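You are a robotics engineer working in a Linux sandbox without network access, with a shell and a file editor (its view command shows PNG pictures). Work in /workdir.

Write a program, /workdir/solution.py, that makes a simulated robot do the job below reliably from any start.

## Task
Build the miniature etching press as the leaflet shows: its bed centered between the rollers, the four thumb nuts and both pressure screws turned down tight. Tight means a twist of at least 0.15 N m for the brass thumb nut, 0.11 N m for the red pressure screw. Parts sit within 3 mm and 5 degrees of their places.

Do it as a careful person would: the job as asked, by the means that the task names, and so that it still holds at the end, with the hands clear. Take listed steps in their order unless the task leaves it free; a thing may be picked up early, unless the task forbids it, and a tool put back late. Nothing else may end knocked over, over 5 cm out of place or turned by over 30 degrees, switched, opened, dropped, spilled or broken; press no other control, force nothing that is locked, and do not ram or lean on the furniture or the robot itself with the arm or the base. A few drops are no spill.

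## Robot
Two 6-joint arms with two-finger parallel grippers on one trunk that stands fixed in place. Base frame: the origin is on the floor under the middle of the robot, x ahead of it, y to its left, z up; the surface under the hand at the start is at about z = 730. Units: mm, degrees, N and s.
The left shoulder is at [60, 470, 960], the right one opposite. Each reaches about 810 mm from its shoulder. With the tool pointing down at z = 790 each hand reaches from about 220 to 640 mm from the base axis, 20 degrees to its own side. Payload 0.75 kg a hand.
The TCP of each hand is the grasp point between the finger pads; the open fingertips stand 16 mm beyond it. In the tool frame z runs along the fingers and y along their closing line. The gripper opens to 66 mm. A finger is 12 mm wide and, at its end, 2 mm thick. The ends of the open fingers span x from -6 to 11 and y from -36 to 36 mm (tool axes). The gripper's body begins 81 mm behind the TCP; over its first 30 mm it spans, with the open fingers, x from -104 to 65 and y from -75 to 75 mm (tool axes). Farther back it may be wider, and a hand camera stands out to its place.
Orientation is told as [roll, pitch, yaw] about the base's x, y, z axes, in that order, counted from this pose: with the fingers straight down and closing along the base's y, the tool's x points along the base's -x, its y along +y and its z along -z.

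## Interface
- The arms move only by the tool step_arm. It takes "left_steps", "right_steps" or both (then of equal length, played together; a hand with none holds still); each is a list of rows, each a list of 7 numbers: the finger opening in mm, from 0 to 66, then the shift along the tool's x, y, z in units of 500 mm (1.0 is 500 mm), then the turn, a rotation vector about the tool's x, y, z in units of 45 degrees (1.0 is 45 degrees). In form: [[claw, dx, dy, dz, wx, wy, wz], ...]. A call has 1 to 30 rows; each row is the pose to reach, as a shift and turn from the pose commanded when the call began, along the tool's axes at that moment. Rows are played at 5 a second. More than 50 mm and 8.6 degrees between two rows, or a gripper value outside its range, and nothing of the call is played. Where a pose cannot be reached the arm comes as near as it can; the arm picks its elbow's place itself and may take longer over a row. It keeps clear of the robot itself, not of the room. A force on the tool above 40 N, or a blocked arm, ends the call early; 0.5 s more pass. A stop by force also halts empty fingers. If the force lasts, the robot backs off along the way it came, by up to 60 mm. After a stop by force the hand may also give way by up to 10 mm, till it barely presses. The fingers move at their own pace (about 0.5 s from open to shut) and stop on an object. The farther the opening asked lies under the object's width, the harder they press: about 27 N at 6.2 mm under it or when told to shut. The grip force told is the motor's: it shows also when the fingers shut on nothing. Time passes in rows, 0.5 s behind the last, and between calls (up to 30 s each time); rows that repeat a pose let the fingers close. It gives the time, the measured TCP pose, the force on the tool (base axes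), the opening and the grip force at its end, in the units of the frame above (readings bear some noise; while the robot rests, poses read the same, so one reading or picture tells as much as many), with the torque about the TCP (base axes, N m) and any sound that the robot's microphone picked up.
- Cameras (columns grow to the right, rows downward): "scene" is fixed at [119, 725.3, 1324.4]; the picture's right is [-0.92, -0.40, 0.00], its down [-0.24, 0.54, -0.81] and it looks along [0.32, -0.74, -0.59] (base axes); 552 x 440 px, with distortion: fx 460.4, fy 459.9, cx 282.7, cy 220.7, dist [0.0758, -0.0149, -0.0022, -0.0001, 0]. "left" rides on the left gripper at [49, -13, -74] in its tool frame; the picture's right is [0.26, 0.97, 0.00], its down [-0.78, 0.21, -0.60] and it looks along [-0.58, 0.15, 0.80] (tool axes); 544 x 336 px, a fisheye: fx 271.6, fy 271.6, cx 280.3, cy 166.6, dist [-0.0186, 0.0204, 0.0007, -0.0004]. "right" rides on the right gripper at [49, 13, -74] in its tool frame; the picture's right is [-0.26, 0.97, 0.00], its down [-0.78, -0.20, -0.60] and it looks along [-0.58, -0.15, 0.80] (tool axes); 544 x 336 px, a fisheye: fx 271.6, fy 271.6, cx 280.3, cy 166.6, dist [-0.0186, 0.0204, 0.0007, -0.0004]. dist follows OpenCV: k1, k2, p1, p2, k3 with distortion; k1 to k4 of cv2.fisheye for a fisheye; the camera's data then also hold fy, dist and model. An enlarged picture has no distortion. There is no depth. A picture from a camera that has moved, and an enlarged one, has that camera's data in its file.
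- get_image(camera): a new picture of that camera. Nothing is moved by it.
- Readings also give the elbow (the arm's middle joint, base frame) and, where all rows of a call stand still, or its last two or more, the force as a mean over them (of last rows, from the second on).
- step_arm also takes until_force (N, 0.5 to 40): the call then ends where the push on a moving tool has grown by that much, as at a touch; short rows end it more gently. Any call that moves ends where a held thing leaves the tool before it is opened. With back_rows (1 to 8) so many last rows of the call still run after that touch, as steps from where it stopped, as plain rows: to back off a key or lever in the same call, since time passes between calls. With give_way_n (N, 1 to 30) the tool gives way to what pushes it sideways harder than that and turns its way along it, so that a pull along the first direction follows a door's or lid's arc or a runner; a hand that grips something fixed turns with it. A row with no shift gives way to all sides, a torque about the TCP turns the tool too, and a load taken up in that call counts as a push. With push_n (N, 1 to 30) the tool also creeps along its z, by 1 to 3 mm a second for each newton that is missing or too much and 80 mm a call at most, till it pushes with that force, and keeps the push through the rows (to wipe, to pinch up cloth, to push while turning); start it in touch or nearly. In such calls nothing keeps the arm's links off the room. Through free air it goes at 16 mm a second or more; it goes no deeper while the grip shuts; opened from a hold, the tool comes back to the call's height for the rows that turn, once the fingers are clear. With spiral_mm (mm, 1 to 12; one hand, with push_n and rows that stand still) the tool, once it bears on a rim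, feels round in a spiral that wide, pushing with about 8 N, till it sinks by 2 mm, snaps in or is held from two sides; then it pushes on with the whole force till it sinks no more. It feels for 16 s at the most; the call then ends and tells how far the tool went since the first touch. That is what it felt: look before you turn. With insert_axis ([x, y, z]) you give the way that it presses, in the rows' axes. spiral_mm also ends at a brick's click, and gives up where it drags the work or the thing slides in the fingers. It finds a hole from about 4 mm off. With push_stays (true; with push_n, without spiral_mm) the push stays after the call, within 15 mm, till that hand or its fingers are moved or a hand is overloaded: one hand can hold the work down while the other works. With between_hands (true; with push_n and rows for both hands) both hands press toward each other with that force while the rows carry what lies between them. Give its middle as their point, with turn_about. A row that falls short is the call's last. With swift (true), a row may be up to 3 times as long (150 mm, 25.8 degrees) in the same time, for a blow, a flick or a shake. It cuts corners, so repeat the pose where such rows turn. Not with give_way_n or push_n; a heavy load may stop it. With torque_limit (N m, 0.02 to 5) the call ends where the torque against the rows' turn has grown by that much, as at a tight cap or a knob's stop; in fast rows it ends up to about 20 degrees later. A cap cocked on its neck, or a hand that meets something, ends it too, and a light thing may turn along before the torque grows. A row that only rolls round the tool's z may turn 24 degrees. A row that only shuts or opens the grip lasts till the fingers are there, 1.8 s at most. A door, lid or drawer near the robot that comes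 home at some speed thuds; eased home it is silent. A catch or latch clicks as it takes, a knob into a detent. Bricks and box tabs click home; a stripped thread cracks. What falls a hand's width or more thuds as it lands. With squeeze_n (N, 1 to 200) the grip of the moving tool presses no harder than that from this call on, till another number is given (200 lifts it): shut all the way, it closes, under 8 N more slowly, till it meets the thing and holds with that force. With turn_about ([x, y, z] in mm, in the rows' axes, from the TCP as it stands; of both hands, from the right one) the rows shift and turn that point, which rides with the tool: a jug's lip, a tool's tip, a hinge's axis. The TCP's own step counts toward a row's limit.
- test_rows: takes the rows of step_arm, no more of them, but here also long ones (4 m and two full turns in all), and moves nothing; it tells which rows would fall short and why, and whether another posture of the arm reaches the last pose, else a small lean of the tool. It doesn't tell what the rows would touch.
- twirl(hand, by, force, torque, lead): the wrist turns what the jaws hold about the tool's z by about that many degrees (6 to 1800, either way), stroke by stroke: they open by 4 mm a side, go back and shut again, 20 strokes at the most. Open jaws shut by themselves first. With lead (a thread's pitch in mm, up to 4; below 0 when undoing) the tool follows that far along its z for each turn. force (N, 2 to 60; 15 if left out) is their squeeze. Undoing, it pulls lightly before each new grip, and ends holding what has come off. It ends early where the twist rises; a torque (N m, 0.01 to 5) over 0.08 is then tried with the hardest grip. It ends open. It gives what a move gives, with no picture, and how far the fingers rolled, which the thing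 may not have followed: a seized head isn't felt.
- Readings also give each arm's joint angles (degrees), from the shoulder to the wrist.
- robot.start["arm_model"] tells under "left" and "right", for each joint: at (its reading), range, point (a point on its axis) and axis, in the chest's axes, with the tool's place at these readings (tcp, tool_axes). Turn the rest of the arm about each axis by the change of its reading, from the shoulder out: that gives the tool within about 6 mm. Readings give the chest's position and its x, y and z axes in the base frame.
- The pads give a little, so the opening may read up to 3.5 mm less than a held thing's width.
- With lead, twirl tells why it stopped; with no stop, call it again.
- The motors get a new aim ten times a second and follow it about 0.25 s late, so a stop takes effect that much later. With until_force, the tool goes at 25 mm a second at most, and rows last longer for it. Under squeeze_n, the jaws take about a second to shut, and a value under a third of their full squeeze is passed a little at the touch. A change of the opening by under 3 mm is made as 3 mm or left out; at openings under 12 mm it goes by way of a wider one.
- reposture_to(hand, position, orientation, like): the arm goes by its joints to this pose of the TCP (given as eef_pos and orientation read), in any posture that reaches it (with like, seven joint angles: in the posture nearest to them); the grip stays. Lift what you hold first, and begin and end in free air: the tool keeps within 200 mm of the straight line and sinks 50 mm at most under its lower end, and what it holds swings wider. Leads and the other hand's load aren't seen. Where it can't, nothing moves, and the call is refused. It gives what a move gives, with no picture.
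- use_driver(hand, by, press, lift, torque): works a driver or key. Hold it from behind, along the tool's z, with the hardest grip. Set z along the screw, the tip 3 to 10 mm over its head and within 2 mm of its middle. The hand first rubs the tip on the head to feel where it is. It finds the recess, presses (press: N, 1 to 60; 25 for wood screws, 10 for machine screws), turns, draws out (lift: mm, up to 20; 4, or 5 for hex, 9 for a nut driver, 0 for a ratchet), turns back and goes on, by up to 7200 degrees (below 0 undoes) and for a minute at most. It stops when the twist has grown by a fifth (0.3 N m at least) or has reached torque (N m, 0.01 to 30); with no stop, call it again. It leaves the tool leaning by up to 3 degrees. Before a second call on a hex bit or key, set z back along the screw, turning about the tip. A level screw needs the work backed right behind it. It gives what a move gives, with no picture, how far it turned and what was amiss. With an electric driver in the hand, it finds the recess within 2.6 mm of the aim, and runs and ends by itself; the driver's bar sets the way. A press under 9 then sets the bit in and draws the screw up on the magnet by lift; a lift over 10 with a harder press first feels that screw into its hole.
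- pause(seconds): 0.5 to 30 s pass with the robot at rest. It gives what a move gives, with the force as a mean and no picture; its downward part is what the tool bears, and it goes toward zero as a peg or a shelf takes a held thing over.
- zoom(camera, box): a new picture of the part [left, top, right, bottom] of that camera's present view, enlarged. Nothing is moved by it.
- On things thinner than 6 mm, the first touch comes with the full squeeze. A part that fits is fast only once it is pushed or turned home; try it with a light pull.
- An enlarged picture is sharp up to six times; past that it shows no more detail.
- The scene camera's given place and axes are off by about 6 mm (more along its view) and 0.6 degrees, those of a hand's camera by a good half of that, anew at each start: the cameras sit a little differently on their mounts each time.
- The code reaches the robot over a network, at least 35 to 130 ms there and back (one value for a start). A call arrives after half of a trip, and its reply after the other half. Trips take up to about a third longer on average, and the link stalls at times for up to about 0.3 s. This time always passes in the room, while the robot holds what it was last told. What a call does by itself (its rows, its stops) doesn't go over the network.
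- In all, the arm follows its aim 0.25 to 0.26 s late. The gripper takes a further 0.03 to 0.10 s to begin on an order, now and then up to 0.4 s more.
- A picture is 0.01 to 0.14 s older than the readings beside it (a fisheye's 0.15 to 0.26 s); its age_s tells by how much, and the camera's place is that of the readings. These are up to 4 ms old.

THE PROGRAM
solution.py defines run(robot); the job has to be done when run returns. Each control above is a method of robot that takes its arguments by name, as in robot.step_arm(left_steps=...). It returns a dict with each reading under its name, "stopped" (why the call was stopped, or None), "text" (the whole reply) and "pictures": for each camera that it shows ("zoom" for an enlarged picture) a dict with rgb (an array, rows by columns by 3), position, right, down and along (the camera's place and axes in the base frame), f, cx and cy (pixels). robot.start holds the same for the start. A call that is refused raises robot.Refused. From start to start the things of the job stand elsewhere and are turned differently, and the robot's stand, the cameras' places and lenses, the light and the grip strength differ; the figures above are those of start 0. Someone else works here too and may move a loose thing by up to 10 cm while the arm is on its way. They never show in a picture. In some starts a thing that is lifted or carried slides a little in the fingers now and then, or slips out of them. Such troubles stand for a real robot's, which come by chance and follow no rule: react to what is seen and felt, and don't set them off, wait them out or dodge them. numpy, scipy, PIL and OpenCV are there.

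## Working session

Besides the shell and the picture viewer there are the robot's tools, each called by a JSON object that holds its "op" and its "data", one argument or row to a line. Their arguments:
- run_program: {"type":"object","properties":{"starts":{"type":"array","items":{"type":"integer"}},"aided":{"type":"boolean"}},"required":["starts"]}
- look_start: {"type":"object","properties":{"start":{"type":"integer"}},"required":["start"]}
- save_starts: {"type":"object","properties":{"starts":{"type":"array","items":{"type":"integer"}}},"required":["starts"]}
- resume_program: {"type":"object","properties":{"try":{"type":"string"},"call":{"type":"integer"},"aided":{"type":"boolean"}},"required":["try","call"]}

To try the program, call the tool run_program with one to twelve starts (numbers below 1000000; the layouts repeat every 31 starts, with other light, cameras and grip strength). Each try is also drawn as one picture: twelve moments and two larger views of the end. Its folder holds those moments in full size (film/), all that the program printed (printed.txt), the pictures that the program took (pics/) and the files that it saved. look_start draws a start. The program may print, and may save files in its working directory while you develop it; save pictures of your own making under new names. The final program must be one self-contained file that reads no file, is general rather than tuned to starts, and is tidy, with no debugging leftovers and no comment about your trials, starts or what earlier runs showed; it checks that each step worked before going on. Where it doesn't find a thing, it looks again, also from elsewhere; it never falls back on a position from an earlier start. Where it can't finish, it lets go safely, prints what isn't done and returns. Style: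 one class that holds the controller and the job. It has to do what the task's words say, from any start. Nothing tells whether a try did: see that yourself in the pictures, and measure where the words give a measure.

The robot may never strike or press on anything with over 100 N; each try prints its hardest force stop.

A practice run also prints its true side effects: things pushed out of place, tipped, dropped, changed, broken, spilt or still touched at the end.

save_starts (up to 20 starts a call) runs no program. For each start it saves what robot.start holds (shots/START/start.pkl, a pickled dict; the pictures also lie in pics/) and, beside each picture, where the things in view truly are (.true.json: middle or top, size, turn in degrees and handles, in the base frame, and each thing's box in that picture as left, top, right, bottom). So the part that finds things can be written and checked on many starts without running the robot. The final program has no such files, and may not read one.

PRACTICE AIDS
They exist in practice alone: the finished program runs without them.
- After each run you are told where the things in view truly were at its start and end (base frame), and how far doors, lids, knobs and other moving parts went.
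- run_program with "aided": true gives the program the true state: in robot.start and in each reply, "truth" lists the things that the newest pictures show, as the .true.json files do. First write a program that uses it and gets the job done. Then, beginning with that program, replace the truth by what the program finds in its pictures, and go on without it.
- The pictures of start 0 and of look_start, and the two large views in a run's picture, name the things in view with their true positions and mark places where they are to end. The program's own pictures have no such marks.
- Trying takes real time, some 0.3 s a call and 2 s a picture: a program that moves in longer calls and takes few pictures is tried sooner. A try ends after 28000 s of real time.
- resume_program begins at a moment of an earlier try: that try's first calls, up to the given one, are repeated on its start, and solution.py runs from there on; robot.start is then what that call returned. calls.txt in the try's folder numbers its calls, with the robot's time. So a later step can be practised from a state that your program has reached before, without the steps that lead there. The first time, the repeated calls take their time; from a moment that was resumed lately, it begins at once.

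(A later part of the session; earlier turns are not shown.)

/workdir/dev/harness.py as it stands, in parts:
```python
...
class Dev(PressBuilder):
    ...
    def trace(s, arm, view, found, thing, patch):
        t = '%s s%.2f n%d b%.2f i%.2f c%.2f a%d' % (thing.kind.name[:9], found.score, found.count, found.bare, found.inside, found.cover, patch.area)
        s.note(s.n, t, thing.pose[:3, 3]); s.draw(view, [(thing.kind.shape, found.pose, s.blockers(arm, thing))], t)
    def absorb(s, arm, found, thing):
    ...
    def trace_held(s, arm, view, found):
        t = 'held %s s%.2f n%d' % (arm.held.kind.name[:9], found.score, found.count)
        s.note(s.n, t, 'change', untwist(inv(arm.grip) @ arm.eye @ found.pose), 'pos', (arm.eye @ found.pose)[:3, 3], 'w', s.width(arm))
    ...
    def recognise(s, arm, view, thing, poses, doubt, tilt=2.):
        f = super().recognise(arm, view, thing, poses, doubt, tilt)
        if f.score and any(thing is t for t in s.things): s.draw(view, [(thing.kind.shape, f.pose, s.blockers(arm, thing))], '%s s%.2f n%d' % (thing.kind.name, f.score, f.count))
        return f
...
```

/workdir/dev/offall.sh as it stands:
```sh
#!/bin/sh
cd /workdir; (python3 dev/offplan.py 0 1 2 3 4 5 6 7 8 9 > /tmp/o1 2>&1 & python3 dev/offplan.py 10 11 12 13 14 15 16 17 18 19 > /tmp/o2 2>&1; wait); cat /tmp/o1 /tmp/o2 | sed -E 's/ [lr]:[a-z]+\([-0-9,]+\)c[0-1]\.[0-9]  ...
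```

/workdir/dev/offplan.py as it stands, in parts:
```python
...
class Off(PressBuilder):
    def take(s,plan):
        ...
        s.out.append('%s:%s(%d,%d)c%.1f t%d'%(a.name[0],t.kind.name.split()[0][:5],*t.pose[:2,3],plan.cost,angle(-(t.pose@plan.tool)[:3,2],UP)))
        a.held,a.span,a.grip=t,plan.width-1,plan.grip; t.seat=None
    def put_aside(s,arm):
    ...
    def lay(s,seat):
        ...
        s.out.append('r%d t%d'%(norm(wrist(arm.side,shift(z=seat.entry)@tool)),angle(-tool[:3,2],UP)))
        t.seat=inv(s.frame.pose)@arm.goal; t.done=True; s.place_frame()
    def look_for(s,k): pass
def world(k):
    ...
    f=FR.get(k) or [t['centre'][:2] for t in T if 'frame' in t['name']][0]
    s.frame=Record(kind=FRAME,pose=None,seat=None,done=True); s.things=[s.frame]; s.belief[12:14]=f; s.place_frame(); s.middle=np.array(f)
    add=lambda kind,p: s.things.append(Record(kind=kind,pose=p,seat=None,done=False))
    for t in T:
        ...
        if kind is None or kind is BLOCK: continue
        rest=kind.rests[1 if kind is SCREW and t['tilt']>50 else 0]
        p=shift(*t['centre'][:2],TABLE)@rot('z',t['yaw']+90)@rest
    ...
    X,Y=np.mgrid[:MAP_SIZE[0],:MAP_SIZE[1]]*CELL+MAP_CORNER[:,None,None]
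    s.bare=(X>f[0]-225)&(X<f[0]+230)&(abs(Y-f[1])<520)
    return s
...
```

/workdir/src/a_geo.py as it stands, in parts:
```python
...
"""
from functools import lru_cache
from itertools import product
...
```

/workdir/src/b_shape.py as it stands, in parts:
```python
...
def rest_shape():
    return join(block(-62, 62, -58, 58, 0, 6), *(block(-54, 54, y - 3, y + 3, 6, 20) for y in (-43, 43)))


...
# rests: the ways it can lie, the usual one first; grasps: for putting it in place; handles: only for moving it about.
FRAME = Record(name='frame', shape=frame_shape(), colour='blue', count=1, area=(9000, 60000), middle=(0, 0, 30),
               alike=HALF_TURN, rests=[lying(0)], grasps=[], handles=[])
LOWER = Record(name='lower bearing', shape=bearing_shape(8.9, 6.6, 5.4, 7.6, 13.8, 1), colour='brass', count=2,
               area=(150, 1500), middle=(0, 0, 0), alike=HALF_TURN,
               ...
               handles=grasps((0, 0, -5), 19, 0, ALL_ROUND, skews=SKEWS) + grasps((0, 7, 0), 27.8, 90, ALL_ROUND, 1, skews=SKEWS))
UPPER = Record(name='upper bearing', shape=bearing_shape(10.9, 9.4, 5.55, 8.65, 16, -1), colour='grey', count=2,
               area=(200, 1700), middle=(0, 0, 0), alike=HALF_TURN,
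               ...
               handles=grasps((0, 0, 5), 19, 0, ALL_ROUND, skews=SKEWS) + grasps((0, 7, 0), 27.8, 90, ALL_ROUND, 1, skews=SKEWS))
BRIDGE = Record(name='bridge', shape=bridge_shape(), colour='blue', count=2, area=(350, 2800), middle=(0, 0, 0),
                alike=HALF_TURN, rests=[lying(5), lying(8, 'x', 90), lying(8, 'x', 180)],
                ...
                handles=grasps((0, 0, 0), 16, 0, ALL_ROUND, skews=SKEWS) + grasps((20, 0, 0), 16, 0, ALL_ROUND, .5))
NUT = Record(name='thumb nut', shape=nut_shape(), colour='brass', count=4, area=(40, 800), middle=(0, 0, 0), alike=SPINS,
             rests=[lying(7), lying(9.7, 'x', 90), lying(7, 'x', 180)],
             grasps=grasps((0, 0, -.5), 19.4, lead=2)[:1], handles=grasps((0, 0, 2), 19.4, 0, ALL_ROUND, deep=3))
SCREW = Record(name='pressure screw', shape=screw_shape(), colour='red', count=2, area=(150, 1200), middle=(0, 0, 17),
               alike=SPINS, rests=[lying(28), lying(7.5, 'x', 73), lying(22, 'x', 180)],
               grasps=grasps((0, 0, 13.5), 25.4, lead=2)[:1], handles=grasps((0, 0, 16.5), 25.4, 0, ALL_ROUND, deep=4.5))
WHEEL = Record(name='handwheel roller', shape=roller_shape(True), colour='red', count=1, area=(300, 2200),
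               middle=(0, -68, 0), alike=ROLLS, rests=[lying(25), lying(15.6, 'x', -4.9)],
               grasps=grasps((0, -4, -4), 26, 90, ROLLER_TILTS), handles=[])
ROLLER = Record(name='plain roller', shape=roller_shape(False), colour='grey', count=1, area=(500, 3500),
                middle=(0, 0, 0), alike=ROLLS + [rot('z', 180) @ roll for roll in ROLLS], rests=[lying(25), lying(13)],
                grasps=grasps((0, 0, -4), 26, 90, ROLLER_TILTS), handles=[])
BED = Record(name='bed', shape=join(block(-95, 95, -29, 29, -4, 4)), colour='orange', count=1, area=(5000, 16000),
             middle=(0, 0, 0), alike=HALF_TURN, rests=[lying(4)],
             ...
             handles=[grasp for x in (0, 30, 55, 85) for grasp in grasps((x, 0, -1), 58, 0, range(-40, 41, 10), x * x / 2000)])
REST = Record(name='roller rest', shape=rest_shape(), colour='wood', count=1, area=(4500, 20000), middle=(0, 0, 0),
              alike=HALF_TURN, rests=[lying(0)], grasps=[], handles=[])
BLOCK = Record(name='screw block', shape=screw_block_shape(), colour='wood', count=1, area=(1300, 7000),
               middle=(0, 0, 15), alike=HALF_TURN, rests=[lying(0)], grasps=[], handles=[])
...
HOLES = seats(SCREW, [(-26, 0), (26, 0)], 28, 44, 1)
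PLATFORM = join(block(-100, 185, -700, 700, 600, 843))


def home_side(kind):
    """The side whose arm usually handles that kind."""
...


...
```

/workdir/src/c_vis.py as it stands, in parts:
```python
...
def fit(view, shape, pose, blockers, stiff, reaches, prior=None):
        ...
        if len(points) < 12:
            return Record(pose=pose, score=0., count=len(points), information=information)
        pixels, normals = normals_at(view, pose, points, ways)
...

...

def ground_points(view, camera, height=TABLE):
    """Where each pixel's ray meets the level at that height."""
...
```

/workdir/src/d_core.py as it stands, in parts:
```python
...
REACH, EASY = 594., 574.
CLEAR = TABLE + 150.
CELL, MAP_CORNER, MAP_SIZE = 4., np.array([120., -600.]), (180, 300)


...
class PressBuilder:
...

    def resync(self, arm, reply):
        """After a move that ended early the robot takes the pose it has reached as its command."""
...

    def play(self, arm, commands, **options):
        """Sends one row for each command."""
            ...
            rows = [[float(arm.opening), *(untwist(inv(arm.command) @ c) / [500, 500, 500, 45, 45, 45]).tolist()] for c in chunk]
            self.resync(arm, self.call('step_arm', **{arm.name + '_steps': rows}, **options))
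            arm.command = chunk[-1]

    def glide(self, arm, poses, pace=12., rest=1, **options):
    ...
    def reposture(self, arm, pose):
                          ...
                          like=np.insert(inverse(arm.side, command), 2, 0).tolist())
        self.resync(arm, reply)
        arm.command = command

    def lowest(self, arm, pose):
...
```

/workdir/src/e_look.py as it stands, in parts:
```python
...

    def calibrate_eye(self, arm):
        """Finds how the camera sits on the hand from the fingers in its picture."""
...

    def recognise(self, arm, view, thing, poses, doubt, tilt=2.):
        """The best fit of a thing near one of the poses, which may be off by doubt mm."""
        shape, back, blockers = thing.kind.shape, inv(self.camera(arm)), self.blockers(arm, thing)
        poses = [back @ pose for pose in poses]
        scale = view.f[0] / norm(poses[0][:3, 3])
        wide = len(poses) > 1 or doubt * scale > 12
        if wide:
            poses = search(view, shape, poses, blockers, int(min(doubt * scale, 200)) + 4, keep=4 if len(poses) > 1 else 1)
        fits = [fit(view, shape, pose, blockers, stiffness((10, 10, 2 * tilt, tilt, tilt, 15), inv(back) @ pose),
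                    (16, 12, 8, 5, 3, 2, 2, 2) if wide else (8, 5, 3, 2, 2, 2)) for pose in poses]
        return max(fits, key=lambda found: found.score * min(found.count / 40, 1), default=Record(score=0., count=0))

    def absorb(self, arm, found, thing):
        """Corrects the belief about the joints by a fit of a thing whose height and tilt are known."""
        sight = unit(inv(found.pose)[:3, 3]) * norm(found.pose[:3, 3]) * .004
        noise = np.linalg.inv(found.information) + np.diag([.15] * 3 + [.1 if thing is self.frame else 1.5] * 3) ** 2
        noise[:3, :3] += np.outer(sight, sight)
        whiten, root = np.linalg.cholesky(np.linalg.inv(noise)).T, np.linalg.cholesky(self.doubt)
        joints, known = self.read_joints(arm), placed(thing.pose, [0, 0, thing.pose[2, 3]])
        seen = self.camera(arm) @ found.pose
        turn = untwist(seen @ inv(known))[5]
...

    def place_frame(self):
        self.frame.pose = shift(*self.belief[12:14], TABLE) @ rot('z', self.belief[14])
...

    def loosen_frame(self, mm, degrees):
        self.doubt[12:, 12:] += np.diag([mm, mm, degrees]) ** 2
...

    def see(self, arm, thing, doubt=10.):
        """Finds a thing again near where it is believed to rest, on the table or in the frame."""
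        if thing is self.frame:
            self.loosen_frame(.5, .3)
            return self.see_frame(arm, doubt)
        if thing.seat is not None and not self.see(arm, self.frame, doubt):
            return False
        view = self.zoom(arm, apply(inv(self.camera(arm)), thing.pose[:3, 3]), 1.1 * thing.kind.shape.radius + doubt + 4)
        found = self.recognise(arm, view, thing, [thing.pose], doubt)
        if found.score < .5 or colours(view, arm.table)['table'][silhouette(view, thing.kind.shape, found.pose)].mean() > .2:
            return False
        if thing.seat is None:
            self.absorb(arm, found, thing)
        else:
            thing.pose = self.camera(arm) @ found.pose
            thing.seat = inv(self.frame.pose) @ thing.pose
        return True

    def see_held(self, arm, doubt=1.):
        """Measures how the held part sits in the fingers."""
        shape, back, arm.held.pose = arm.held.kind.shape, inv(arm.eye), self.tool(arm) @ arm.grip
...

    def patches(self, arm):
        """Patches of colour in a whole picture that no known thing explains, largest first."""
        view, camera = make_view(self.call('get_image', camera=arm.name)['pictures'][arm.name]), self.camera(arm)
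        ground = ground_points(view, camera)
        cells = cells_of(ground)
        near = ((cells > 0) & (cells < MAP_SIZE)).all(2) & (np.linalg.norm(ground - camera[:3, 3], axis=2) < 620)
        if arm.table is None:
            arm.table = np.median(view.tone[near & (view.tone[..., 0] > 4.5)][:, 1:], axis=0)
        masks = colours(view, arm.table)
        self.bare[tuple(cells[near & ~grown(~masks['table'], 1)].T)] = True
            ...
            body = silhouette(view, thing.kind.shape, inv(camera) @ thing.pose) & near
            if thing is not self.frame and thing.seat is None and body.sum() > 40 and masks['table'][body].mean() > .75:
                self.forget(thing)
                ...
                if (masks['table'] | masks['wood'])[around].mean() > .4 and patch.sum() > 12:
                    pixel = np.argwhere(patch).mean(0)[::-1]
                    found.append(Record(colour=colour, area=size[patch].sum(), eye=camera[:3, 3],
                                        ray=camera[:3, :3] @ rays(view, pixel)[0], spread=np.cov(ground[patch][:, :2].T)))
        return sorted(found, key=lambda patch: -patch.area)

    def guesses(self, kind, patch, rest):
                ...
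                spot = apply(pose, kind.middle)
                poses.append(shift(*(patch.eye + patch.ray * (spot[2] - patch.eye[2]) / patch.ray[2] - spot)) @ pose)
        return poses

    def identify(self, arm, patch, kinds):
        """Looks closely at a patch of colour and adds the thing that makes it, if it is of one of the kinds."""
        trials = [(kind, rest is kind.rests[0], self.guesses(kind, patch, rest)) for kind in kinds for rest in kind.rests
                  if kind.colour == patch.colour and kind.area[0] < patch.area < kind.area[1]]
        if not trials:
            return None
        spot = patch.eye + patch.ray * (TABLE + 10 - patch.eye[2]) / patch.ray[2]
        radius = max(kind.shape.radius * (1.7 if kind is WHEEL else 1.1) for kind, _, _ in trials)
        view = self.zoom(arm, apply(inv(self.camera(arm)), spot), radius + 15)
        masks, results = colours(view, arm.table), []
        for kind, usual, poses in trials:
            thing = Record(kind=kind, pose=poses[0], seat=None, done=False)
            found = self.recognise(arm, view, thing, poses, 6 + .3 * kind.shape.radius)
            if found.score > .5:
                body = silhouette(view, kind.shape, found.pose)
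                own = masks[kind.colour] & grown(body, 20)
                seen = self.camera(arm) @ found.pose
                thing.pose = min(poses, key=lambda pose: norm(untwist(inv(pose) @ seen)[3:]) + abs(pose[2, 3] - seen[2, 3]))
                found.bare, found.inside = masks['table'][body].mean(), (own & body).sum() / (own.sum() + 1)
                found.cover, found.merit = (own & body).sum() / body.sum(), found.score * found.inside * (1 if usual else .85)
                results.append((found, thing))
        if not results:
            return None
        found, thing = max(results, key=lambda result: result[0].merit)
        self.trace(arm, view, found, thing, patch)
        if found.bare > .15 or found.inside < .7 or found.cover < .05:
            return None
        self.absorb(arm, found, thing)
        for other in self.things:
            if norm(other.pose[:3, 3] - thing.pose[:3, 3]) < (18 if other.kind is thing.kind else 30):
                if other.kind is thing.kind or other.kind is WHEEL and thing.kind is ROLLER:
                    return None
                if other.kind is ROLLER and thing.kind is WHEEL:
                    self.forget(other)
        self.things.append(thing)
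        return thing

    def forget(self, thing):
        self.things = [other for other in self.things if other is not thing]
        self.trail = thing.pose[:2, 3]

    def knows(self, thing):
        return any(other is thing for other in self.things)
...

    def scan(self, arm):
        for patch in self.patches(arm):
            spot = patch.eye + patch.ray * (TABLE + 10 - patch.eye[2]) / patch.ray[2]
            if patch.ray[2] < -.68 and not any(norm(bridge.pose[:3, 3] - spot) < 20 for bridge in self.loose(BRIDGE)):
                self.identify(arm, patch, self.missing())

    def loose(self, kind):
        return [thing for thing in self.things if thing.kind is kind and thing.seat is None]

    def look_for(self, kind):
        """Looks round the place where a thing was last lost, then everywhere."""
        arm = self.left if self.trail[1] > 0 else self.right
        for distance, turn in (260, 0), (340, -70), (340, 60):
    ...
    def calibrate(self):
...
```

```bash
cd /workdir/dev && cat > state.py <<'E'
import sys,glob; sys.path.insert(0,'/workdir/dev')
exec(open('/workdir/dev/lib.py').read()); exec(open('/workdir/dev/harness.py').read())
def state(run,n):
    s=Dev.__new__(Dev); s.restore(glob.glob(f'/workdir/runs/{run}*')[0]+f'/state_{n}.pkl'); return s
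E
python3 - <<'E'
exec(open('/workdir/dev/state.py').read())
s=state('024',95)
print([(int(120+4*i),int(c)) for i,c in enumerate(s.bare.sum(1))][15:45])
cv2.imwrite('/workdir/pics/a.png',cv2.resize(s.bare[::-1,::-1].astype(np.uint8)*255,None,fx=3,fy=3,interpolation=0))
E
```

```text
[(180, 0), (184, 0), (188, 0), (192, 0), (196, 0), (200, 0), (204, 0), (208, 0), (212, 0), (216, 11), (220, 46), (224, 97), (228, 287), (232, 288), (236, 288), (240, 288), (244, 287), (248, 288), (252, 288), (256, 288), (260, 287), (264, 286), (268, 287), (272, 288), (276, 288), (280, 286), (284, 287), (288, 288), (292, 288), (296, 288)]
```

```bash
cd /workdir && python3 - <<'E'
def edit(p,*pairs):
    s=open(p).read()
    for a,b in pairs:
        if isinstance(a,tuple):
            i=s.index(a[0]); j=s.index(a[1],i) if a[1] else len(s); s=s[:i]+b+s[j:]
        else:
            assert a in s,(p,a); s=s.replace(a,b)
    open(p,'w').write(s)
open('/workdir/dev/ed.py','w').write('''def edit(p,*pairs):
    p='/workdir/'+p; s=open(p).read()
    for a,b in pairs:
        if isinstance(a,tuple):
            i=s.index(a[0]); j=s.index(a[1],i) if a[1] else len(s); s=s[:i]+b+s[j:]
        else:
            assert a in s,(p,a); s=s.replace(a,b)
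    open(p,'w').write(s)
''')
edit('src/a_geo.py',('from functools import','import re\nfrom functools import'))
edit('src/b_shape.py',
('''    return join(block(-62, 62, -58, 58, 0, 6), *(block(-54, 54, y - 3, y + 3, 6, 20) for y in (-43, 43)))''',
'''    return join(block(-62, 62, -58, 58, 0, 6), *(block(-55, 55, y - 3, y + 3, 6, 20) for y in (-43, 43)),
                *(block(x - 3.9, x + 3.9, y - 3, y + 3, 20, 26.6) for x in (-43.6, -24.4, 24.4, 43.6) for y in (-43, 43)))'''),
("rests=[lying(25), lying(15.6, 'x', -4.9)]","rests=[lying(15.6, 'x', -4.9)]"),
("rests=[lying(25), lying(13)]","rests=[lying(13)]"),
("PLATFORM =","CRADLES = [shift(x, 0, 25) @ turn for x in (-34, 34) for turn in HALF_TURN]\nPLATFORM ="),
("def home_side(kind):",'''def a_thing(kind, pose, host=None):
    """A thing on the table, or one that rides on a host and has its pose given in the host's axes."""
    return Record(kind=kind, pose=host.pose @ pose if host else pose, host=host, seat=pose if host else None, done=False)


def home_side(kind):'''))
edit('src/c_vis.py',
("def ground_points(",'''def share_on(mask, view, pose, points):
    """The share of a shape's points that fall on the mask."""
    u, v = np.clip(project(view, apply(pose, points)).round(), 0, view.size - 1).astype(int).T
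    return mask[v, u].sum() / (len(points) + 1e-9)


def ground_points('''),
("count=len(points), information=information)","points=points, information=information)"))
edit('src/d_core.py',
(("    def resync(","    def play("),'''    def follow(self, arm, command, reply):
        """Keeps track of the command; after a move that ended early the robot holds the pose that it has reached."""
        arm.command, shortfalls = command, re.findall(r'short by ([\\d.]+) mm', reply['text'])
        if reply['stopped'] or shortfalls and float(shortfalls[-1]) > 8:
            arm.command, arm.droop = forward(arm.side, self.read_joints(arm) - DROOP), DROOP
        if reply['stopped'] or shortfalls:
            raise RuntimeError(reply['stopped'] or 'a pose was out of reach')

'''),
('''            self.resync(arm, self.call('step_arm', **{arm.name + '_steps': rows}, **options))
            arm.command = chunk[-1]
''','''            self.follow(arm, chunk[-1], self.call('step_arm', **{arm.name + '_steps': rows}, **options))
'''),
('''        self.resync(arm, reply)
        arm.command = command
''','''        self.follow(arm, command, reply)
'''))
edit('src/e_look.py',
(("    def recognise(","    def absorb("),'''    def recognise(self, arm, view, thing, poses, doubt, tilt=2.):
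        """The best fit of a thing near one of the poses, which may be off by doubt mm, and how well the colours agree."""
        shape, back, blockers = thing.kind.shape, inv(self.camera(arm)), self.blockers(arm, thing)
        poses = [back @ pose for pose in poses]
        scale = view.f[0] / norm(poses[0][:3, 3])
        wide = doubt > 2 and (len(poses) > 1 or doubt * scale > 12)
        if wide:
            poses = search(view, shape, poses, blockers, int(min(doubt * scale, 200)) + 4, keep=4 if len(poses) > 1 else 1)
        slack = (10, 10, 2 * tilt, tilt, tilt, 15) if doubt > 2 else (doubt, doubt, doubt / 2, tilt, tilt, tilt)
        fits = [fit(view, shape, pose, blockers, stiffness(slack, inv(back) @ pose),
                    (16, 12, 8, 5, 3, 2, 2, 2) if wide else (8, 5, 3, 2, 2, 2)) for pose in poses]
        found = max(fits, key=lambda found: found.score * min(len(found.points) / 40, 1), default=Record(score=0., good=False))
        if fits:
            masks = colours(view, arm.table)
            found.tint, found.bare = (share_on(mask, view, found.pose, found.points)
                                      for mask in (grown(masks[thing.kind.colour], 4), ~grown(~masks['table'], 3)))
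            found.good = found.score > .5 and found.tint >= thing.kind.tint and found.bare < .25 and len(found.points) > 30
        return found

'''),
(("    def place_frame(","    def loosen_frame("),'''    def settle(self):
        """Moves the frame to where it is believed to be, and with it and the roller rest what rides on them."""
        self.frame.pose = shift(*self.belief[12:14], TABLE) @ rot('z', self.belief[14])
        for thing in self.things:
            if thing.host:
                thing.pose = thing.host.pose @ thing.seat

'''),
("self.place_frame()","self.settle()"),
(("    def see(self","    def see_held("),'''    def see(self, arm, thing, doubt=10.):
        """Finds a thing again near where it is believed to rest."""
        if thing is self.frame:
            self.loosen_frame(.5, .3)
            return self.see_frame(arm, doubt)
        if thing.host:
            return self.see(arm, thing.host, doubt) and self.see_seated(arm, thing, 1.)
        found = self.recognise(arm, self.zoom_on(arm, thing, doubt), thing, [thing.pose], max(doubt, 3))
        if found.good:
            self.absorb(arm, found, thing)
        return found.good

    def see_seated(self, arm, thing, doubt):
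        found = self.recognise(arm, self.zoom_on(arm, thing, doubt), thing, [thing.pose], doubt, doubt / 2)
        if found.good and thing.host is self.frame:
            thing.pose = self.camera(arm) @ found.pose
            thing.seat = inv(self.frame.pose) @ thing.pose
        return found.good

'''),
("    def calibrate_eye(",'''    def zoom_on(self, arm, thing, doubt):
        return self.zoom(arm, apply(inv(self.camera(arm)), thing.pose[:3, 3]), 1.1 * thing.kind.shape.radius + doubt + 4)

    def calibrate_eye('''),
('''        if arm.table is None:
            arm.table = np.median(view.tone[near & (view.tone[..., 0] > 4.5)][:, 1:], axis=0)
''',''),
("if thing is not self.frame and thing.seat is None and body.sum()","if thing is not self.frame and thing.host is not self.frame and body.sum()"),
(("    def identify(","    def knows("),'''    def identify(self, arm, patch, kinds):
        """Looks closely at a patch of colour and adds the thing that makes it, if it is of one of the kinds."""
        trials = [(kind, rest is kind.rests[0], self.guesses(kind, patch, rest)) for kind in kinds for rest in kind.rests
                  if kind.colour == patch.colour and kind.area[0] < patch.area < kind.area[1]]
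        if not trials:
            return
        radius = max(kind.shape.radius * (1.7 if kind is WHEEL else 1.1) for kind, _, _ in trials)
        view = self.zoom(arm, apply(inv(self.camera(arm)), patch.spot), radius + 15)
        mask, results = colours(view, arm.table)[patch.colour], []
        for kind, usual, poses in trials:
            thing = a_thing(kind, poses[0])
            found = self.recognise(arm, view, thing, poses, 6 + .3 * kind.shape.radius)
            if found.score:
                body, seen = silhouette(view, kind.shape, found.pose), self.camera(arm) @ found.pose
                thing.pose = min(poses, key=lambda pose: norm(untwist(inv(pose) @ seen)[3:]) + abs(pose[2, 3] - seen[2, 3]))
                found.inside = (mask & body).sum() / ((mask & grown(body, 20)).sum() + 1)
                results.append((found.good * found.score * found.inside * (1 if usual else .85), found, thing))
        if results:
            merit, found, thing = max(results, key=lambda result: result[0])
            self.trace(arm, view, found, thing, patch)
            if merit > thing.kind.merit and len(found.points) > 60:
                self.admit(arm, found, thing)

    def admit(self, arm, found, thing):
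        """Adds a new thing, unless a larger one stands in that place; smaller ones there were seen wrongly."""
        pose = placed(self.camera(arm) @ found.pose, [*(self.camera(arm) @ found.pose)[:2, 3], thing.pose[2, 3]])
        rivals = [other for other in self.things if other.host is not self.frame and {other.kind.name, thing.kind.name} != {SCREW.name, BLOCK.name}
                  and norm((other.pose - pose)[:3, 3]) < 200 and gap(thing.kind.shape, pose, other.kind.shape, other.pose, 1) < -2]
        if all(other.kind.shape.radius < thing.kind.shape.radius for other in rivals):
            for other in rivals:
                self.forget(other)
            self.absorb(arm, found, thing)
            self.things.append(thing)

    def find_rollers(self, arm, rest):
        """Tries the rollers in each free cradle of their rest."""
        view = self.zoom_on(arm, rest, 10)
        for kind in WHEEL, ROLLER:
            things = [a_thing(kind, cradle, rest) for cradle in CRADLES if kind in self.missing() and not any(
                other.host is rest and other.seat[0, 3] == cradle[0, 3] for other in self.things)]
            fits = [(self.recognise(arm, view, thing, [thing.pose], 1.5, .5), thing) for thing in things]
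            fits = [(found.score + found.tint, thing) for found, thing in fits if found.good]
            if fits:
                self.things.append(max(fits, key=lambda option: option[0])[1])
            elif things:
                return

    def forget(self, thing):
        self.things = [other for other in self.things if other is not thing and other.host is not thing]
        self.trail = thing.pose[:2, 3]

'''),
(("    def scan(","    def look_for("),'''    def scan(self, arm):
        """Looks for the things that are missing in what the camera now shows."""
        for patch in self.patches(arm):
            if patch.ray[2] < -.68 and not any(norm(bridge.pose[:3, 3] - patch.spot) < 20 for bridge in self.loose(BRIDGE)):
                self.identify(arm, patch, self.missing())
        for rest in self.loose(REST) if WHEEL in self.missing() or ROLLER in self.missing() else ():
            if inside(arm.lens, project(arm.lens, apply(inv(self.camera(arm)), rest.pose[:3, 3])), 50)[0] and self.see(arm, rest):
                self.find_rollers(arm, rest)

    def loose(self, kind):
        return [thing for thing in self.things if thing.kind is kind and thing.host is not self.frame]

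'''),
('''                    pixel = np.argwhere(patch).mean(0)[::-1]
                    found.append(Record(colour=colour, area=size[patch].sum(), eye=camera[:3, 3],
                                        ray=camera[:3, :3] @ rays(view, pixel)[0], spread=np.cov(ground[patch][:, :2].T)))
''','''                    ray = camera[:3, :3] @ rays(view, np.argwhere(patch).mean(0)[::-1])[0]
                    found.append(Record(colour=colour, area=size[patch].sum(), ray=ray,
                                        spot=camera[:3, 3] + ray * (TABLE + 10 - camera[2, 3]) / ray[2]))
'''),
("poses.append(shift(*(patch.eye + patch.ray * (spot[2] - patch.eye[2]) / patch.ray[2] - spot)) @ pose)","poses.append(shift(*(patch.spot + patch.ray * (spot[2] - patch.spot[2]) / patch.ray[2] - spot)) @ pose)"),
("self.frame = Record(kind=FRAME, pose=pose, seat=None, done=True)","self.frame = a_thing(FRAME, pose)"),
('''            self.calibrate_eye(arm)
            for x, y in (270, 70), (270, -20), (340, 150), (400, 40):
                self.travel(arm, shift(x, y * arm.side, TABLE + 260) @ rot('y', 10) @ DOWN)
''','''            self.calibrate_eye(arm)
            for x, y in (270, 70), (270, -20), (340, 150), (400, 40):
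                self.travel(arm, shift(x, y * arm.side, TABLE + 260) @ rot('y', 10) @ DOWN)
                self.learn_table(arm)
'''),
("    def patches(",'''    def overview(self, arm):
        """A whole picture, where each of its pixels meets the table's level, and which of them do so nearby."""
        view, camera = make_view(self.call('get_image', camera=arm.name)['pictures'][arm.name]), self.camera(arm)
        ground = ground_points(view, camera)
        cells = cells_of(ground)
        return view, ground, ((cells > 0) & (cells < MAP_SIZE)).all(2) & (np.linalg.norm(ground - camera[:3, 3], axis=2) < 620)

    def learn_table(self, arm):
        view, _, near = self.overview(arm)
        arm.table = np.median(view.tone[near & (view.tone[..., 0] > 4.5)][:, 1:], axis=0)

    def patches('''),
('''        view, camera = make_view(self.call('get_image', camera=arm.name)['pictures'][arm.name]), self.camera(arm)
        ground = ground_points(view, camera)
        cells = cells_of(ground)
        near = ((cells > 0) & (cells < MAP_SIZE)).all(2) & (np.linalg.norm(ground - camera[:3, 3], axis=2) < 620)
        masks = colours(view, arm.table)
        self.bare[tuple(cells[near & ~grown(~masks['table'], 1)].T)] = True
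''','''        (view, ground, near), camera = self.overview(arm), self.camera(arm)
        masks = colours(view, arm.table)
        self.bare[tuple(cells_of(ground[near & ~grown(~masks['table'], 1)]).T)] = True
'''))
edit('src/f_plan.py',
("(thing is not self.frame or other.seat is None)","(thing is None or other.host is not thing)"),
("kind.rests[kind in (SCREW, WHEEL, ROLLER):]","kind.rests[kind is SCREW:]"),
("arm.held, arm.span, thing.seat = thing, self.width(arm), None","arm.held, arm.span, thing.host = thing, self.width(arm), None"),
("thing is not self.frame and thing.seat is None and any(","thing is not self.frame and thing.host is not self.frame and any("),
("thing.kind.handles and thing.seat is None","thing.kind.handles and not thing.host"),
("self.place_frame()","self.settle()"),
("if thing.seat is not None] or things","if thing.host is self.frame] or things"),
("thing.seat = inv(self.frame.pose) @ self.place_for(arm, self.frame, seat)","thing.host, thing.seat = self.frame, inv(self.frame.pose) @ self.place_for(arm, self.frame, seat)"),
("np.argmax(self.bare.sum(1) > 25)","np.argmax(self.bare.sum(1) > self.bare.sum(1).max() / 3)"),
("for x in (300, 288, 276, 264)}","for x in (TOW_END, 298, 284, 270)}"),
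('''            if axis == 0 and goal < 300 and self.frame.pose[0, 3] > 320:
                way[0] += 300 - goal
''','''            if axis == 0 and goal < TOW_END < self.frame.pose[0, 3] - 20:
                way[0] += TOW_END - goal
'''),
('''            tools = grasps((-68.1, 0, 32), 26, 90, (0, -10, 10)) + grasps((68.1, 0, 32), 26, 90, (0, -10, 10), 5)
''','''            tools = grasps((68.1 if self.frame.pose[0, 3] + way[0] < TOW_END - 1 else -68.1, 0, 32), 26, 90, (0, -10, 10))
'''))
edit('src/d_core.py',("CLEAR = TABLE + 150.\n","CLEAR = TABLE + 150.\nTOW_END = 312.\n"))
edit('src/b_shape.py',
("colour='blue', count=1, area=(9000, 60000)","colour='blue', tint=.6, merit=.6, count=1, area=(9000, 60000)"),
("colour='brass', count=2,","colour='brass', tint=.5, merit=.6, count=2,"),
("colour='grey', count=2,","colour='grey', tint=.3, merit=.6, count=2,"),
("colour='blue', count=2,","colour='blue', tint=.6, merit=.6, count=2,"),
("colour='brass', count=4,","colour='brass', tint=.6, merit=.45, count=4,"),
("colour='red', count=2,","colour='red', tint=.5, merit=.45, count=2,"),
("colour='red', count=1,","colour='red', tint=.1, merit=.5, count=1,"),
("colour='grey', count=1,","colour='grey', tint=0., merit=.5, count=1,"),
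("colour='orange', count=1,","colour='orange', tint=.6, merit=.55, count=1,"),
("shape=rest_shape(), colour='wood', count=1,","shape=rest_shape(), colour='wood', tint=.6, merit=.5, count=1,"),
("shape=screw_block_shape(), colour='wood', count=1,","shape=screw_block_shape(), colour='wood', tint=.5, merit=.55, count=1,"))
edit('dev/harness.py',
("'%s s%.2f n%d b%.2f i%.2f c%.2f a%d' % (thing.kind.name[:9], found.score, found.count, found.bare, found.inside, found.cover, patch.area)","'%s s%.2f n%d b%.2f i%.2f t%.2f a%d' % (thing.kind.name[:9], found.score, len(found.points), found.bare, found.inside, found.tint, patch.area)"),
("s.note(s.n, t, thing.pose[:3, 3])","s.note(s.n, 'id', t, thing.pose[:3, 3])"),
("found.score, found.count)","found.score, len(found.points))"),
("if f.score and any(thing is t for t in s.things): s.draw(view, [(thing.kind.shape, f.pose, s.blockers(arm, thing))], '%s s%.2f n%d' % (thing.kind.name, f.score, f.count))",
"""if f.score and (thing.host or any(thing is t for t in s.things)):
            t = '%s s%.2f n%d t%.2f b%.2f' % (thing.kind.name, f.score, len(f.points), f.tint, f.bare)
            if f.good or s.knows(thing): s.draw(view, [(thing.kind.shape, f.pose, s.blockers(arm, thing))], t)
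            s.note(s.n, 'see' if f.good else 'NOT SEEN', t, untwist(inv(poses[0]) @ s.camera(arm) @ f.pose))"""))
edit('dev/offplan.py',("t.seat=None","t.host=None"),("place_frame","settle"),("t.seat=inv(s.frame.pose)@arm.goal","t.host=s.frame; t.seat=inv(s.frame.pose)@arm.goal"),("Record(kind=FRAME,pose=None,seat=None,done=True)","a_thing(FRAME,None)"),("Record(kind=kind,pose=p,seat=None,done=False)","a_thing(kind,p)"),
("rest=kind.rests[1 if kind is SCREW and t['tilt']>50 else 0]","rest=lying(25) if kind in(WHEEL,ROLLER) else kind.rests[1 if kind is SCREW and t['tilt']>50 else 0]"),("f[0]-225","f[0]-240"))
E
grep -n "seat is\|\.count\b\|place_frame\|\.eye +\|patch\.eye" src/*.py; cat > dev/x12.py <<'E'
def run(robot):
    s=Dev(robot)
    try:
        s.persist(s.calibrate); s.persist(s.survey)
        print('missing',[k.name for k in s.missing()])
        for t in s.things: s.note('THING',t.kind.name,t.pose[:3,3],round(heading(t.pose[:2,0])))
        s.note('nearest',s.nearest_x())
        s.mark('surveyed')
    except RuntimeError as e: print('gave up',e)
    finally: s.save()
E
./build.sh && python3 dev/offplan.py 14 5 && ./build.sh x12
```

```text
src/e_look.py:250:        return [kind for kind in KINDS if sum(thing.kind is kind for thing in self.things) < kind.count]
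14 [415  80] 10s l:upper(234,18)c2.2 t10 ASIDE(520,440,741) FRAME l->[312.  80.] FRAME l->[284.  80.] FRAME l->[284.  56.] l:lower(562,-19)c7.8 t40 ASIDE(480,360,739) l:lower(480,360)c0.0 t0 r514 t0 l:lower(720,297)c8.7 t40 ASIDE(460,360,739) l:lower(460,360)c0.0 t0 r441 t0 r:handw(415,-98)c0.2 t0 r558 t10 l:bed(449,260)c0.4 t10 r524 t10 r:plain(484,-102)c0.4 t10 r542 t10 l:upper(520,440)c0.1 t0 r517 t0 l:upper(244,203)c1.5 t10 ASIDE(440,260,741) l:upper(440,260)c0.1 t0 r445 t0 l:bridg(429,444)c0.1 t0 r518 t0 l:bridg(295,360)c0.1 t0 r445 t0 r:thumb(272,-37)c0.4 t10 ASIDE(460,-360,737) r:thumb(222,-96)c0.3 t0 ASIDE(380,-360,737) FRAME l->[284.  -8.] r:thumb(460,-360)c0.5 t0 r573 t0 r:thumb(354,-193)c0.0 t0 r474 t0 r:thumb(380,-360)c0.0 t0 r550 t0 r:thumb(293,-107)c0.0 t0 r502 t0 r:press(495,-277)c0.0 t0 r491 t0 r:press(473,-230)c0.1 t0 r564 t0
5 [465  80] 6s FRAME l->[312.  80.] FRAME l->[312.  40.] l:lower(320,248)c0.0 t0 r541 t0 l:lower(716,293)c5.8 t30 ASIDE(520,480,739) l:lower(520,480)c0.0 t0 r469 t0 r:handw(512,-117)c0.5 t10 r553 t10 l:bed(485,263)c0.4 t10 r554 t10 r:plain(580,-111)c1.3 t22 r540 t10 l:upper(268,264)c0.0 t0 r544 t0 l:upper(315,191)c0.0 t0 r473 t0 l:bridg(462,406)c0.0 t0 r544 t0 l:bridg(573,346)c0.0 t0 r473 t0 r:thumb(283,-79)c0.0 t0 ASIDE(500,-360,737) r:thumb(363,-53)c0.0 t0 ASIDE(320,-240,737) FRAME l->[312. -24.] r:thumb(500,-360)c0.5 t0 r572 t0 r:thumb(320,-240)c0.0 t0 r472 t0 r:thumb(324,-166)c0.0 t0 r546 t0 r:thumb(366,-112)c0.0 t0 r503 t0 r:press(434,-236)c0.0 t0 r492 t0 r:press(426,-288)c0.0 t0 r563 t0
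```

{"op": "run_program", "data": {
  "starts": [1,3,9,14,16,8]
}}

```text
start 1: the program ran to its end; ended at 90 s after 100 calls; force stops 0; side effects: none; picture: runs/025_start1/film.png
truly, at the start (base frame, mm): handwheel roller middle [582.0, -178.0, 755.0], turned -82.0 degrees; miniature press bed middle [537.0, 205.0, 734.0], turned -84.0 degrees; plain steel roller middle [648.0, -158.0, 755.0], turned -82.0 degrees; brass lower bearing middle [529.0, 379.0, 739.0], turned -123.0 degrees; black upper bearing middle [406.0, 282.0, 741.0], turned -50.0 degrees; press bridge middle [560.0, 136.0, 736.0], turned -88.0 degrees; brass lower bearing middle [387.0, 208.0, 739.0], turned 127.0 degrees; black upper bearing middle [739.0, 252.0, 741.0], turned 33.0 degrees; press bridge middle [659.0, 422.0, 736.0], turned -19.0 degrees; brass thumb nut middle [429.0, -98.0, 737.0], turned -74.0 degrees; brass thumb nut middle [388.0, -21.0, 737.0], turned -91.0 degrees; red pressure screw middle [490.0, -243.0, 758.0], turned -95.0 degrees; brass thumb nut middle [371.0, -202.0, 737.0], turned -99.0 degrees; brass thumb nut middle [503.0, -137.0, 737.0], turned -103.0 degrees; red pressure screw middle [485.0, -294.0, 758.0], turned -95.0 degrees; miniature press frame middle [515.0, 30.0, 782.0], turned -90.0 degrees
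truly, at the end (base frame, mm): handwheel roller middle [582.0, -178.0, 755.0], turned -82.0 degrees; miniature press bed middle [537.0, 205.0, 734.0], turned -84.0 degrees; plain steel roller middle [648.0, -158.0, 755.0], turned -82.0 degrees; brass lower bearing middle [529.0, 379.0, 739.0], turned -123.0 degrees; black upper bearing middle [406.0, 282.0, 741.0], turned -50.0 degrees; press bridge middle [560.0, 136.0, 736.0], turned -88.0 degrees; brass lower bearing middle [387.0, 208.0, 739.0], turned 127.0 degrees; black upper bearing middle [739.0, 252.0, 741.0], turned 33.0 degrees; press bridge middle [659.0, 422.0, 736.0], turned -19.0 degrees; brass thumb nut middle [429.0, -98.0, 737.0], turned -74.0 degrees; brass thumb nut middle [388.0, -21.0, 737.0], turned -91.0 degrees; red pressure screw middle [490.0, -243.0, 758.0], turned -95.0 degrees; brass thumb nut middle [371.0, -202.0, 737.0], turned -99.0 degrees; brass thumb nut middle [503.0, -137.0, 737.0], turned -103.0 degrees; red pressure screw middle [485.0, -294.0, 758.0], turned -95.0 degrees; miniature press frame middle [515.0, 30.0, 782.0], turned -90.0 degrees
missing []

start 3: the program ran to its end; ended at 85 s after 97 calls; force stops 0; side effects: none; picture: runs/025_start3/film.png
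truly, at the start (base frame, mm): handwheel roller middle [587.0, -328.0, 755.0], turned -85.0 degrees; miniature press bed middle [570.0, 10.0, 734.0], turned -83.0 degrees; plain steel roller middle [654.0, -312.0, 755.0], turned -85.0 degrees; brass lower bearing middle [425.0, 84.0, 739.0], turned 142.0 degrees; black upper bearing middle [363.0, 18.0, 741.0], turned -45.0 degrees; press bridge middle [406.0, 170.0, 736.0], turned 113.0 degrees; brass lower bearing middle [339.0, 243.0, 739.0], turned 71.0 degrees; black upper bearing middle [486.0, 189.0, 741.0], turned -148.0 degrees; press bridge middle [627.0, 130.0, 736.0], turned 7.0 degrees; brass thumb nut middle [492.0, -292.0, 737.0], turned -121.0 degrees; brass thumb nut middle [518.0, -334.0, 737.0], turned -106.0 degrees; red pressure screw middle [492.0, -431.0, 758.0], turned -99.0 degrees; brass thumb nut middle [368.0, -335.0, 737.0], turned -69.0 degrees; brass thumb nut middle [378.0, -430.0, 737.0], turned -61.0 degrees; red pressure screw middle [483.0, -482.0, 758.0], turned -99.0 degrees; screw block middle [488.0, -456.0, 741.0], turned -99.0 degrees
truly, at the end (base frame, mm): handwheel roller middle [587.0, -328.0, 755.0], turned -85.0 degrees; miniature press bed middle [570.0, 10.0, 734.0], turned -83.0 degrees; plain steel roller middle [654.0, -312.0, 755.0], turned -85.0 degrees; brass lower bearing middle [425.0, 84.0, 739.0], turned 142.0 degrees; black upper bearing middle [363.0, 18.0, 741.0], turned -45.0 degrees; press bridge middle [406.0, 170.0, 736.0], turned 113.0 degrees; brass lower bearing middle [339.0, 243.0, 739.0], turned 71.0 degrees; black upper bearing middle [486.0, 189.0, 741.0], turned -148.0 degrees; press bridge middle [627.0, 130.0, 736.0], turned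 7.0 degrees; brass thumb nut middle [492.0, -292.0, 737.0], turned -121.0 degrees; brass thumb nut middle [518.0, -334.0, 737.0], turned -106.0 degrees; red pressure screw middle [492.0, -431.0, 758.0], turned -99.0 degrees; brass thumb nut middle [368.0, -335.0, 737.0], turned -69.0 degrees; brass thumb nut middle [378.0, -430.0, 737.0], turned -61.0 degrees; red pressure screw middle [483.0, -482.0, 758.0], turned -99.0 degrees; miniature press frame middle [515.0, -120.0, 782.0], turned -90.0 degrees
missing []

start 9: the program ran to its end; ended at 109 s after 118 calls; force stops 0; side effects: none; picture: runs/025_start9/film.png
truly, at the start (base frame, mm): handwheel roller middle [575.0, -199.0, 755.0], turned -95.0 degrees; miniature press bed middle [503.0, 173.0, 734.0], turned -84.0 degrees; plain steel roller middle [644.0, -195.0, 755.0], turned -95.0 degrees; brass lower bearing middle [482.0, -65.0, 739.0], turned -39.0 degrees; black upper bearing middle [355.0, 284.0, 741.0], turned 112.0 degrees; press bridge middle [354.0, 102.0, 736.0], turned -171.0 degrees; brass lower bearing middle [510.0, 390.0, 739.0], turned -86.0 degrees; black upper bearing middle [675.0, 348.0, 741.0], turned 135.0 degrees; press bridge middle [564.0, 312.0, 736.0], turned -85.0 degrees; brass thumb nut middle [320.0, -57.0, 737.0], turned -110.0 degrees; brass thumb nut middle [444.0, -134.0, 737.0], turned -75.0 degrees; red pressure screw middle [508.0, -169.0, 739.0], turned 11.0 degrees; brass thumb nut middle [397.0, -149.0, 737.0], turned -108.0 degrees; brass thumb nut middle [386.0, -283.0, 737.0], turned -63.0 degrees; red pressure screw middle [497.0, -254.0, 758.0], turned -101.0 degrees; miniature press frame middle [515.0, 30.0, 782.0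], turned -90.0 degrees
truly, at the end (base frame, mm): handwheel roller middle [575.0, -199.0, 755.0], turned -95.0 degrees; miniature press bed middle [503.0, 173.0, 734.0], turned -84.0 degrees; plain steel roller middle [644.0, -195.0, 755.0], turned -95.0 degrees; black upper bearing middle [355.0, 284.0, 741.0], turned 112.0 degrees; press bridge middle [354.0, 102.0, 736.0], turned -171.0 degrees; brass lower bearing middle [510.0, 390.0, 739.0], turned -86.0 degrees; black upper bearing middle [675.0, 348.0, 741.0], turned 135.0 degrees; press bridge middle [564.0, 312.0, 736.0], turned -85.0 degrees; brass thumb nut middle [320.0, -57.0, 737.0], turned -110.0 degrees; brass thumb nut middle [444.0, -134.0, 737.0], turned -75.0 degrees; red pressure screw middle [508.0, -169.0, 739.0], turned 11.0 degrees; brass thumb nut middle [397.0, -149.0, 737.0], turned -108.0 degrees; brass thumb nut middle [386.0, -283.0, 737.0], turned -63.0 degrees; red pressure screw middle [497.0, -254.0, 758.0], turned -101.0 degrees; screw block middle [502.0, -229.0, 741.0], turned -101.0 degrees; roller rest middle [609.0, -190.0, 743.0], turned -95.0 degrees
missing []

start 14: the program ran to its end; ended at 89 s after 93 calls; force stops 0; side effects: none; picture: runs/025_start14/film.png
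truly, at the start (base frame, mm): handwheel roller middle [415.0, -108.0, 755.0], turned -93.0 degrees; miniature press bed middle [449.0, 260.0, 734.0], turned -97.0 degrees; plain steel roller middle [484.0, -102.0, 755.0], turned -93.0 degrees; brass lower bearing middle [562.0, -19.0, 739.0], turned 61.0 degrees; black upper bearing middle [244.0, 203.0, 741.0], turned -141.0 degrees; press bridge middle [429.0, 444.0, 736.0], turned -27.0 degrees; brass lower bearing middle [720.0, 297.0, 739.0], turned 130.0 degrees; black upper bearing middle [234.0, 18.0, 741.0], turned -31.0 degrees; press bridge middle [295.0, 360.0, 736.0], turned 140.0 degrees; brass thumb nut middle [272.0, -37.0, 737.0], turned -81.0 degrees; brass thumb nut middle [293.0, -107.0, 737.0], turned 19.0 degrees; red pressure screw middle [473.0, -230.0, 758.0], turned -65.0 degrees; brass thumb nut middle [354.0, -193.0, 737.0], turned -59.0 degrees; brass thumb nut middle [222.0, -96.0, 737.0], turned -86.0 degrees; red pressure screw middle [495.0, -277.0, 758.0], turned -65.0 degrees; roller rest middle [449.0, -98.0, 743.0], turned -93.0 degrees
truly, at the end (base frame, mm): handwheel roller middle [415.0, -108.0, 755.0], turned -93.0 degrees; miniature press bed middle [449.0, 260.0, 734.0], turned -97.0 degrees; plain steel roller middle [484.0, -102.0, 755.0], turned -93.0 degrees; brass lower bearing middle [562.0, -19.0, 739.0], turned 61.0 degrees; black upper bearing middle [244.0, 203.0, 741.0], turned -141.0 degrees; press bridge middle [429.0, 444.0, 736.0], turned -27.0 degrees; brass lower bearing middle [720.0, 297.0, 739.0], turned 130.0 degrees; black upper bearing middle [234.0, 18.0, 741.0], turned -31.0 degrees; press bridge middle [295.0, 360.0, 736.0], turned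 140.0 degrees; brass thumb nut middle [272.0, -37.0, 737.0], turned -81.0 degrees; brass thumb nut middle [293.0, -107.0, 737.0], turned 19.0 degrees; red pressure screw middle [473.0, -230.0, 758.0], turned -65.0 degrees; brass thumb nut middle [354.0, -193.0, 737.0], turned -59.0 degrees; brass thumb nut middle [222.0, -96.0, 737.0], turned -86.0 degrees; red pressure screw middle [495.0, -277.0, 758.0], turned -65.0 degrees; roller rest middle [449.0, -98.0, 743.0], turned -93.0 degrees
missing []

start 16: the program ran to its end; ended at 97 s after 103 calls; force stops 0; side effects: none; picture: runs/025_start16/film.png
truly, at the start (base frame, mm): handwheel roller middle [495.0, -195.0, 755.0], turned -77.0 degrees; miniature press bed middle [563.0, 165.0, 734.0], turned 33.0 degrees; plain steel roller middle [559.0, -170.0, 755.0], turned -77.0 degrees; brass lower bearing middle [361.0, -58.0, 739.0], turned 11.0 degrees; black upper bearing middle [638.0, 311.0, 741.0], turned -79.0 degrees; press bridge middle [385.0, -110.0, 736.0], turned 97.0 degrees; brass lower bearing middle [442.0, 264.0, 739.0], turned 7.0 degrees; black upper bearing middle [443.0, 132.0, 741.0], turned -60.0 degrees; press bridge middle [490.0, 380.0, 736.0], turned 67.0 degrees; brass thumb nut middle [318.0, -47.0, 737.0], turned -127.0 degrees; brass thumb nut middle [389.0, -152.0, 737.0], turned -95.0 degrees; red pressure screw middle [480.0, -336.0, 758.0], turned -96.0 degrees; brass thumb nut middle [319.0, -191.0, 737.0], turned -87.0 degrees; brass thumb nut middle [414.0, -208.0, 737.0], turned -118.0 degrees; red pressure screw middle [475.0, -388.0, 758.0], turned -96.0 degrees; screw block middle [478.0, -362.0, 741.0], turned -96.0 degrees
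truly, at the end (base frame, mm): handwheel roller middle [495.0, -195.0, 755.0], turned -77.0 degrees; miniature press bed middle [563.0, 165.0, 734.0], turned 33.0 degrees; brass lower bearing middle [361.0, -58.0, 739.0], turned 11.0 degrees; black upper bearing middle [638.0, 311.0, 741.0], turned -79.0 degrees; press bridge middle [385.0, -110.0, 736.0], turned 97.0 degrees; brass lower bearing middle [442.0, 264.0, 739.0], turned 7.0 degrees; black upper bearing middle [443.0, 132.0, 741.0], turned -60.0 degrees; press bridge middle [490.0, 380.0, 736.0], turned 67.0 degrees; brass thumb nut middle [318.0, -47.0, 737.0], turned -127.0 degrees; brass thumb nut middle [389.0, -152.0, 737.0], turned -95.0 degrees; brass thumb nut middle [319.0, -191.0, 737.0], turned -87.0 degrees; brass thumb nut middle [414.0, -208.0, 737.0], turned -118.0 degrees; red pressure screw middle [475.0, -388.0, 758.0], turned -96.0 degrees; screw block middle [478.0, -362.0, 741.0], turned -96.0 degrees; roller rest middle [525.0, -176.0, 743.0], turned -77.0 degrees; miniature press frame middle [515.0, -20.0, 782.0], turned -90.0 degrees
missing []

start 8: the program ran to its end; ended at 87 s after 90 calls; force stops 0; side effects: none; picture: runs/025_start8/film.png
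truly, at the start (base frame, mm): handwheel roller middle [524.0, -133.0, 755.0], turned -88.0 degrees; miniature press bed middle [466.0, 239.0, 734.0], turned -93.0 degrees; plain steel roller middle [591.0, -120.0, 755.0], turned -88.0 degrees; brass lower bearing middle [617.0, 170.0, 739.0], turned 59.0 degrees; black upper bearing middle [533.0, -29.0, 741.0], turned -113.0 degrees; press bridge middle [318.0, 46.0, 736.0], turned 176.0 degrees; brass lower bearing middle [324.0, 129.0, 739.0], turned -28.0 degrees; black upper bearing middle [324.0, 269.0, 741.0], turned -85.0 degrees; press bridge middle [426.0, 364.0, 736.0], turned -91.0 degrees; brass thumb nut middle [436.0, -44.0, 737.0], turned -107.0 degrees; brass thumb nut middle [301.0, -67.0, 737.0], turned -100.0 degrees; red pressure screw middle [467.0, -263.0, 758.0], turned -60.0 degrees; brass thumb nut middle [448.0, -142.0, 737.0], turned -78.0 degrees; brass thumb nut middle [392.0, -210.0, 737.0], turned -102.0 degrees; red pressure screw middle [493.0, -308.0, 758.0], turned -60.0 degrees; screw block middle [480.0, -285.0, 741.0], turned -60.0 degrees
truly, at the end (base frame, mm): handwheel roller middle [524.0, -133.0, 755.0], turned -88.0 degrees; miniature press bed middle [466.0, 239.0, 734.0], turned -93.0 degrees; plain steel roller middle [591.0, -120.0, 755.0], turned -88.0 degrees; brass lower bearing middle [617.0, 170.0, 739.0], turned 59.0 degrees; black upper bearing middle [533.0, -29.0, 741.0], turned -113.0 degrees; press bridge middle [318.0, 46.0, 736.0], turned 176.0 degrees; brass lower bearing middle [324.0, 129.0, 739.0], turned -28.0 degrees; black upper bearing middle [324.0, 269.0, 741.0], turned -85.0 degrees; press bridge middle [426.0, 364.0, 736.0], turned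 -91.0 degrees; brass thumb nut middle [436.0, -44.0, 737.0], turned -107.0 degrees; brass thumb nut middle [301.0, -67.0, 737.0], turned -100.0 degrees; red pressure screw middle [467.0, -263.0, 758.0], turned -60.0 degrees; brass thumb nut middle [448.0, -142.0, 737.0], turned -78.0 degrees; brass thumb nut middle [392.0, -210.0, 737.0], turned -102.0 degrees; red pressure screw middle [493.0, -308.0, 758.0], turned -60.0 degrees; miniature press frame middle [465.0, 80.0, 782.0], turned -90.0 degrees
missing []
```

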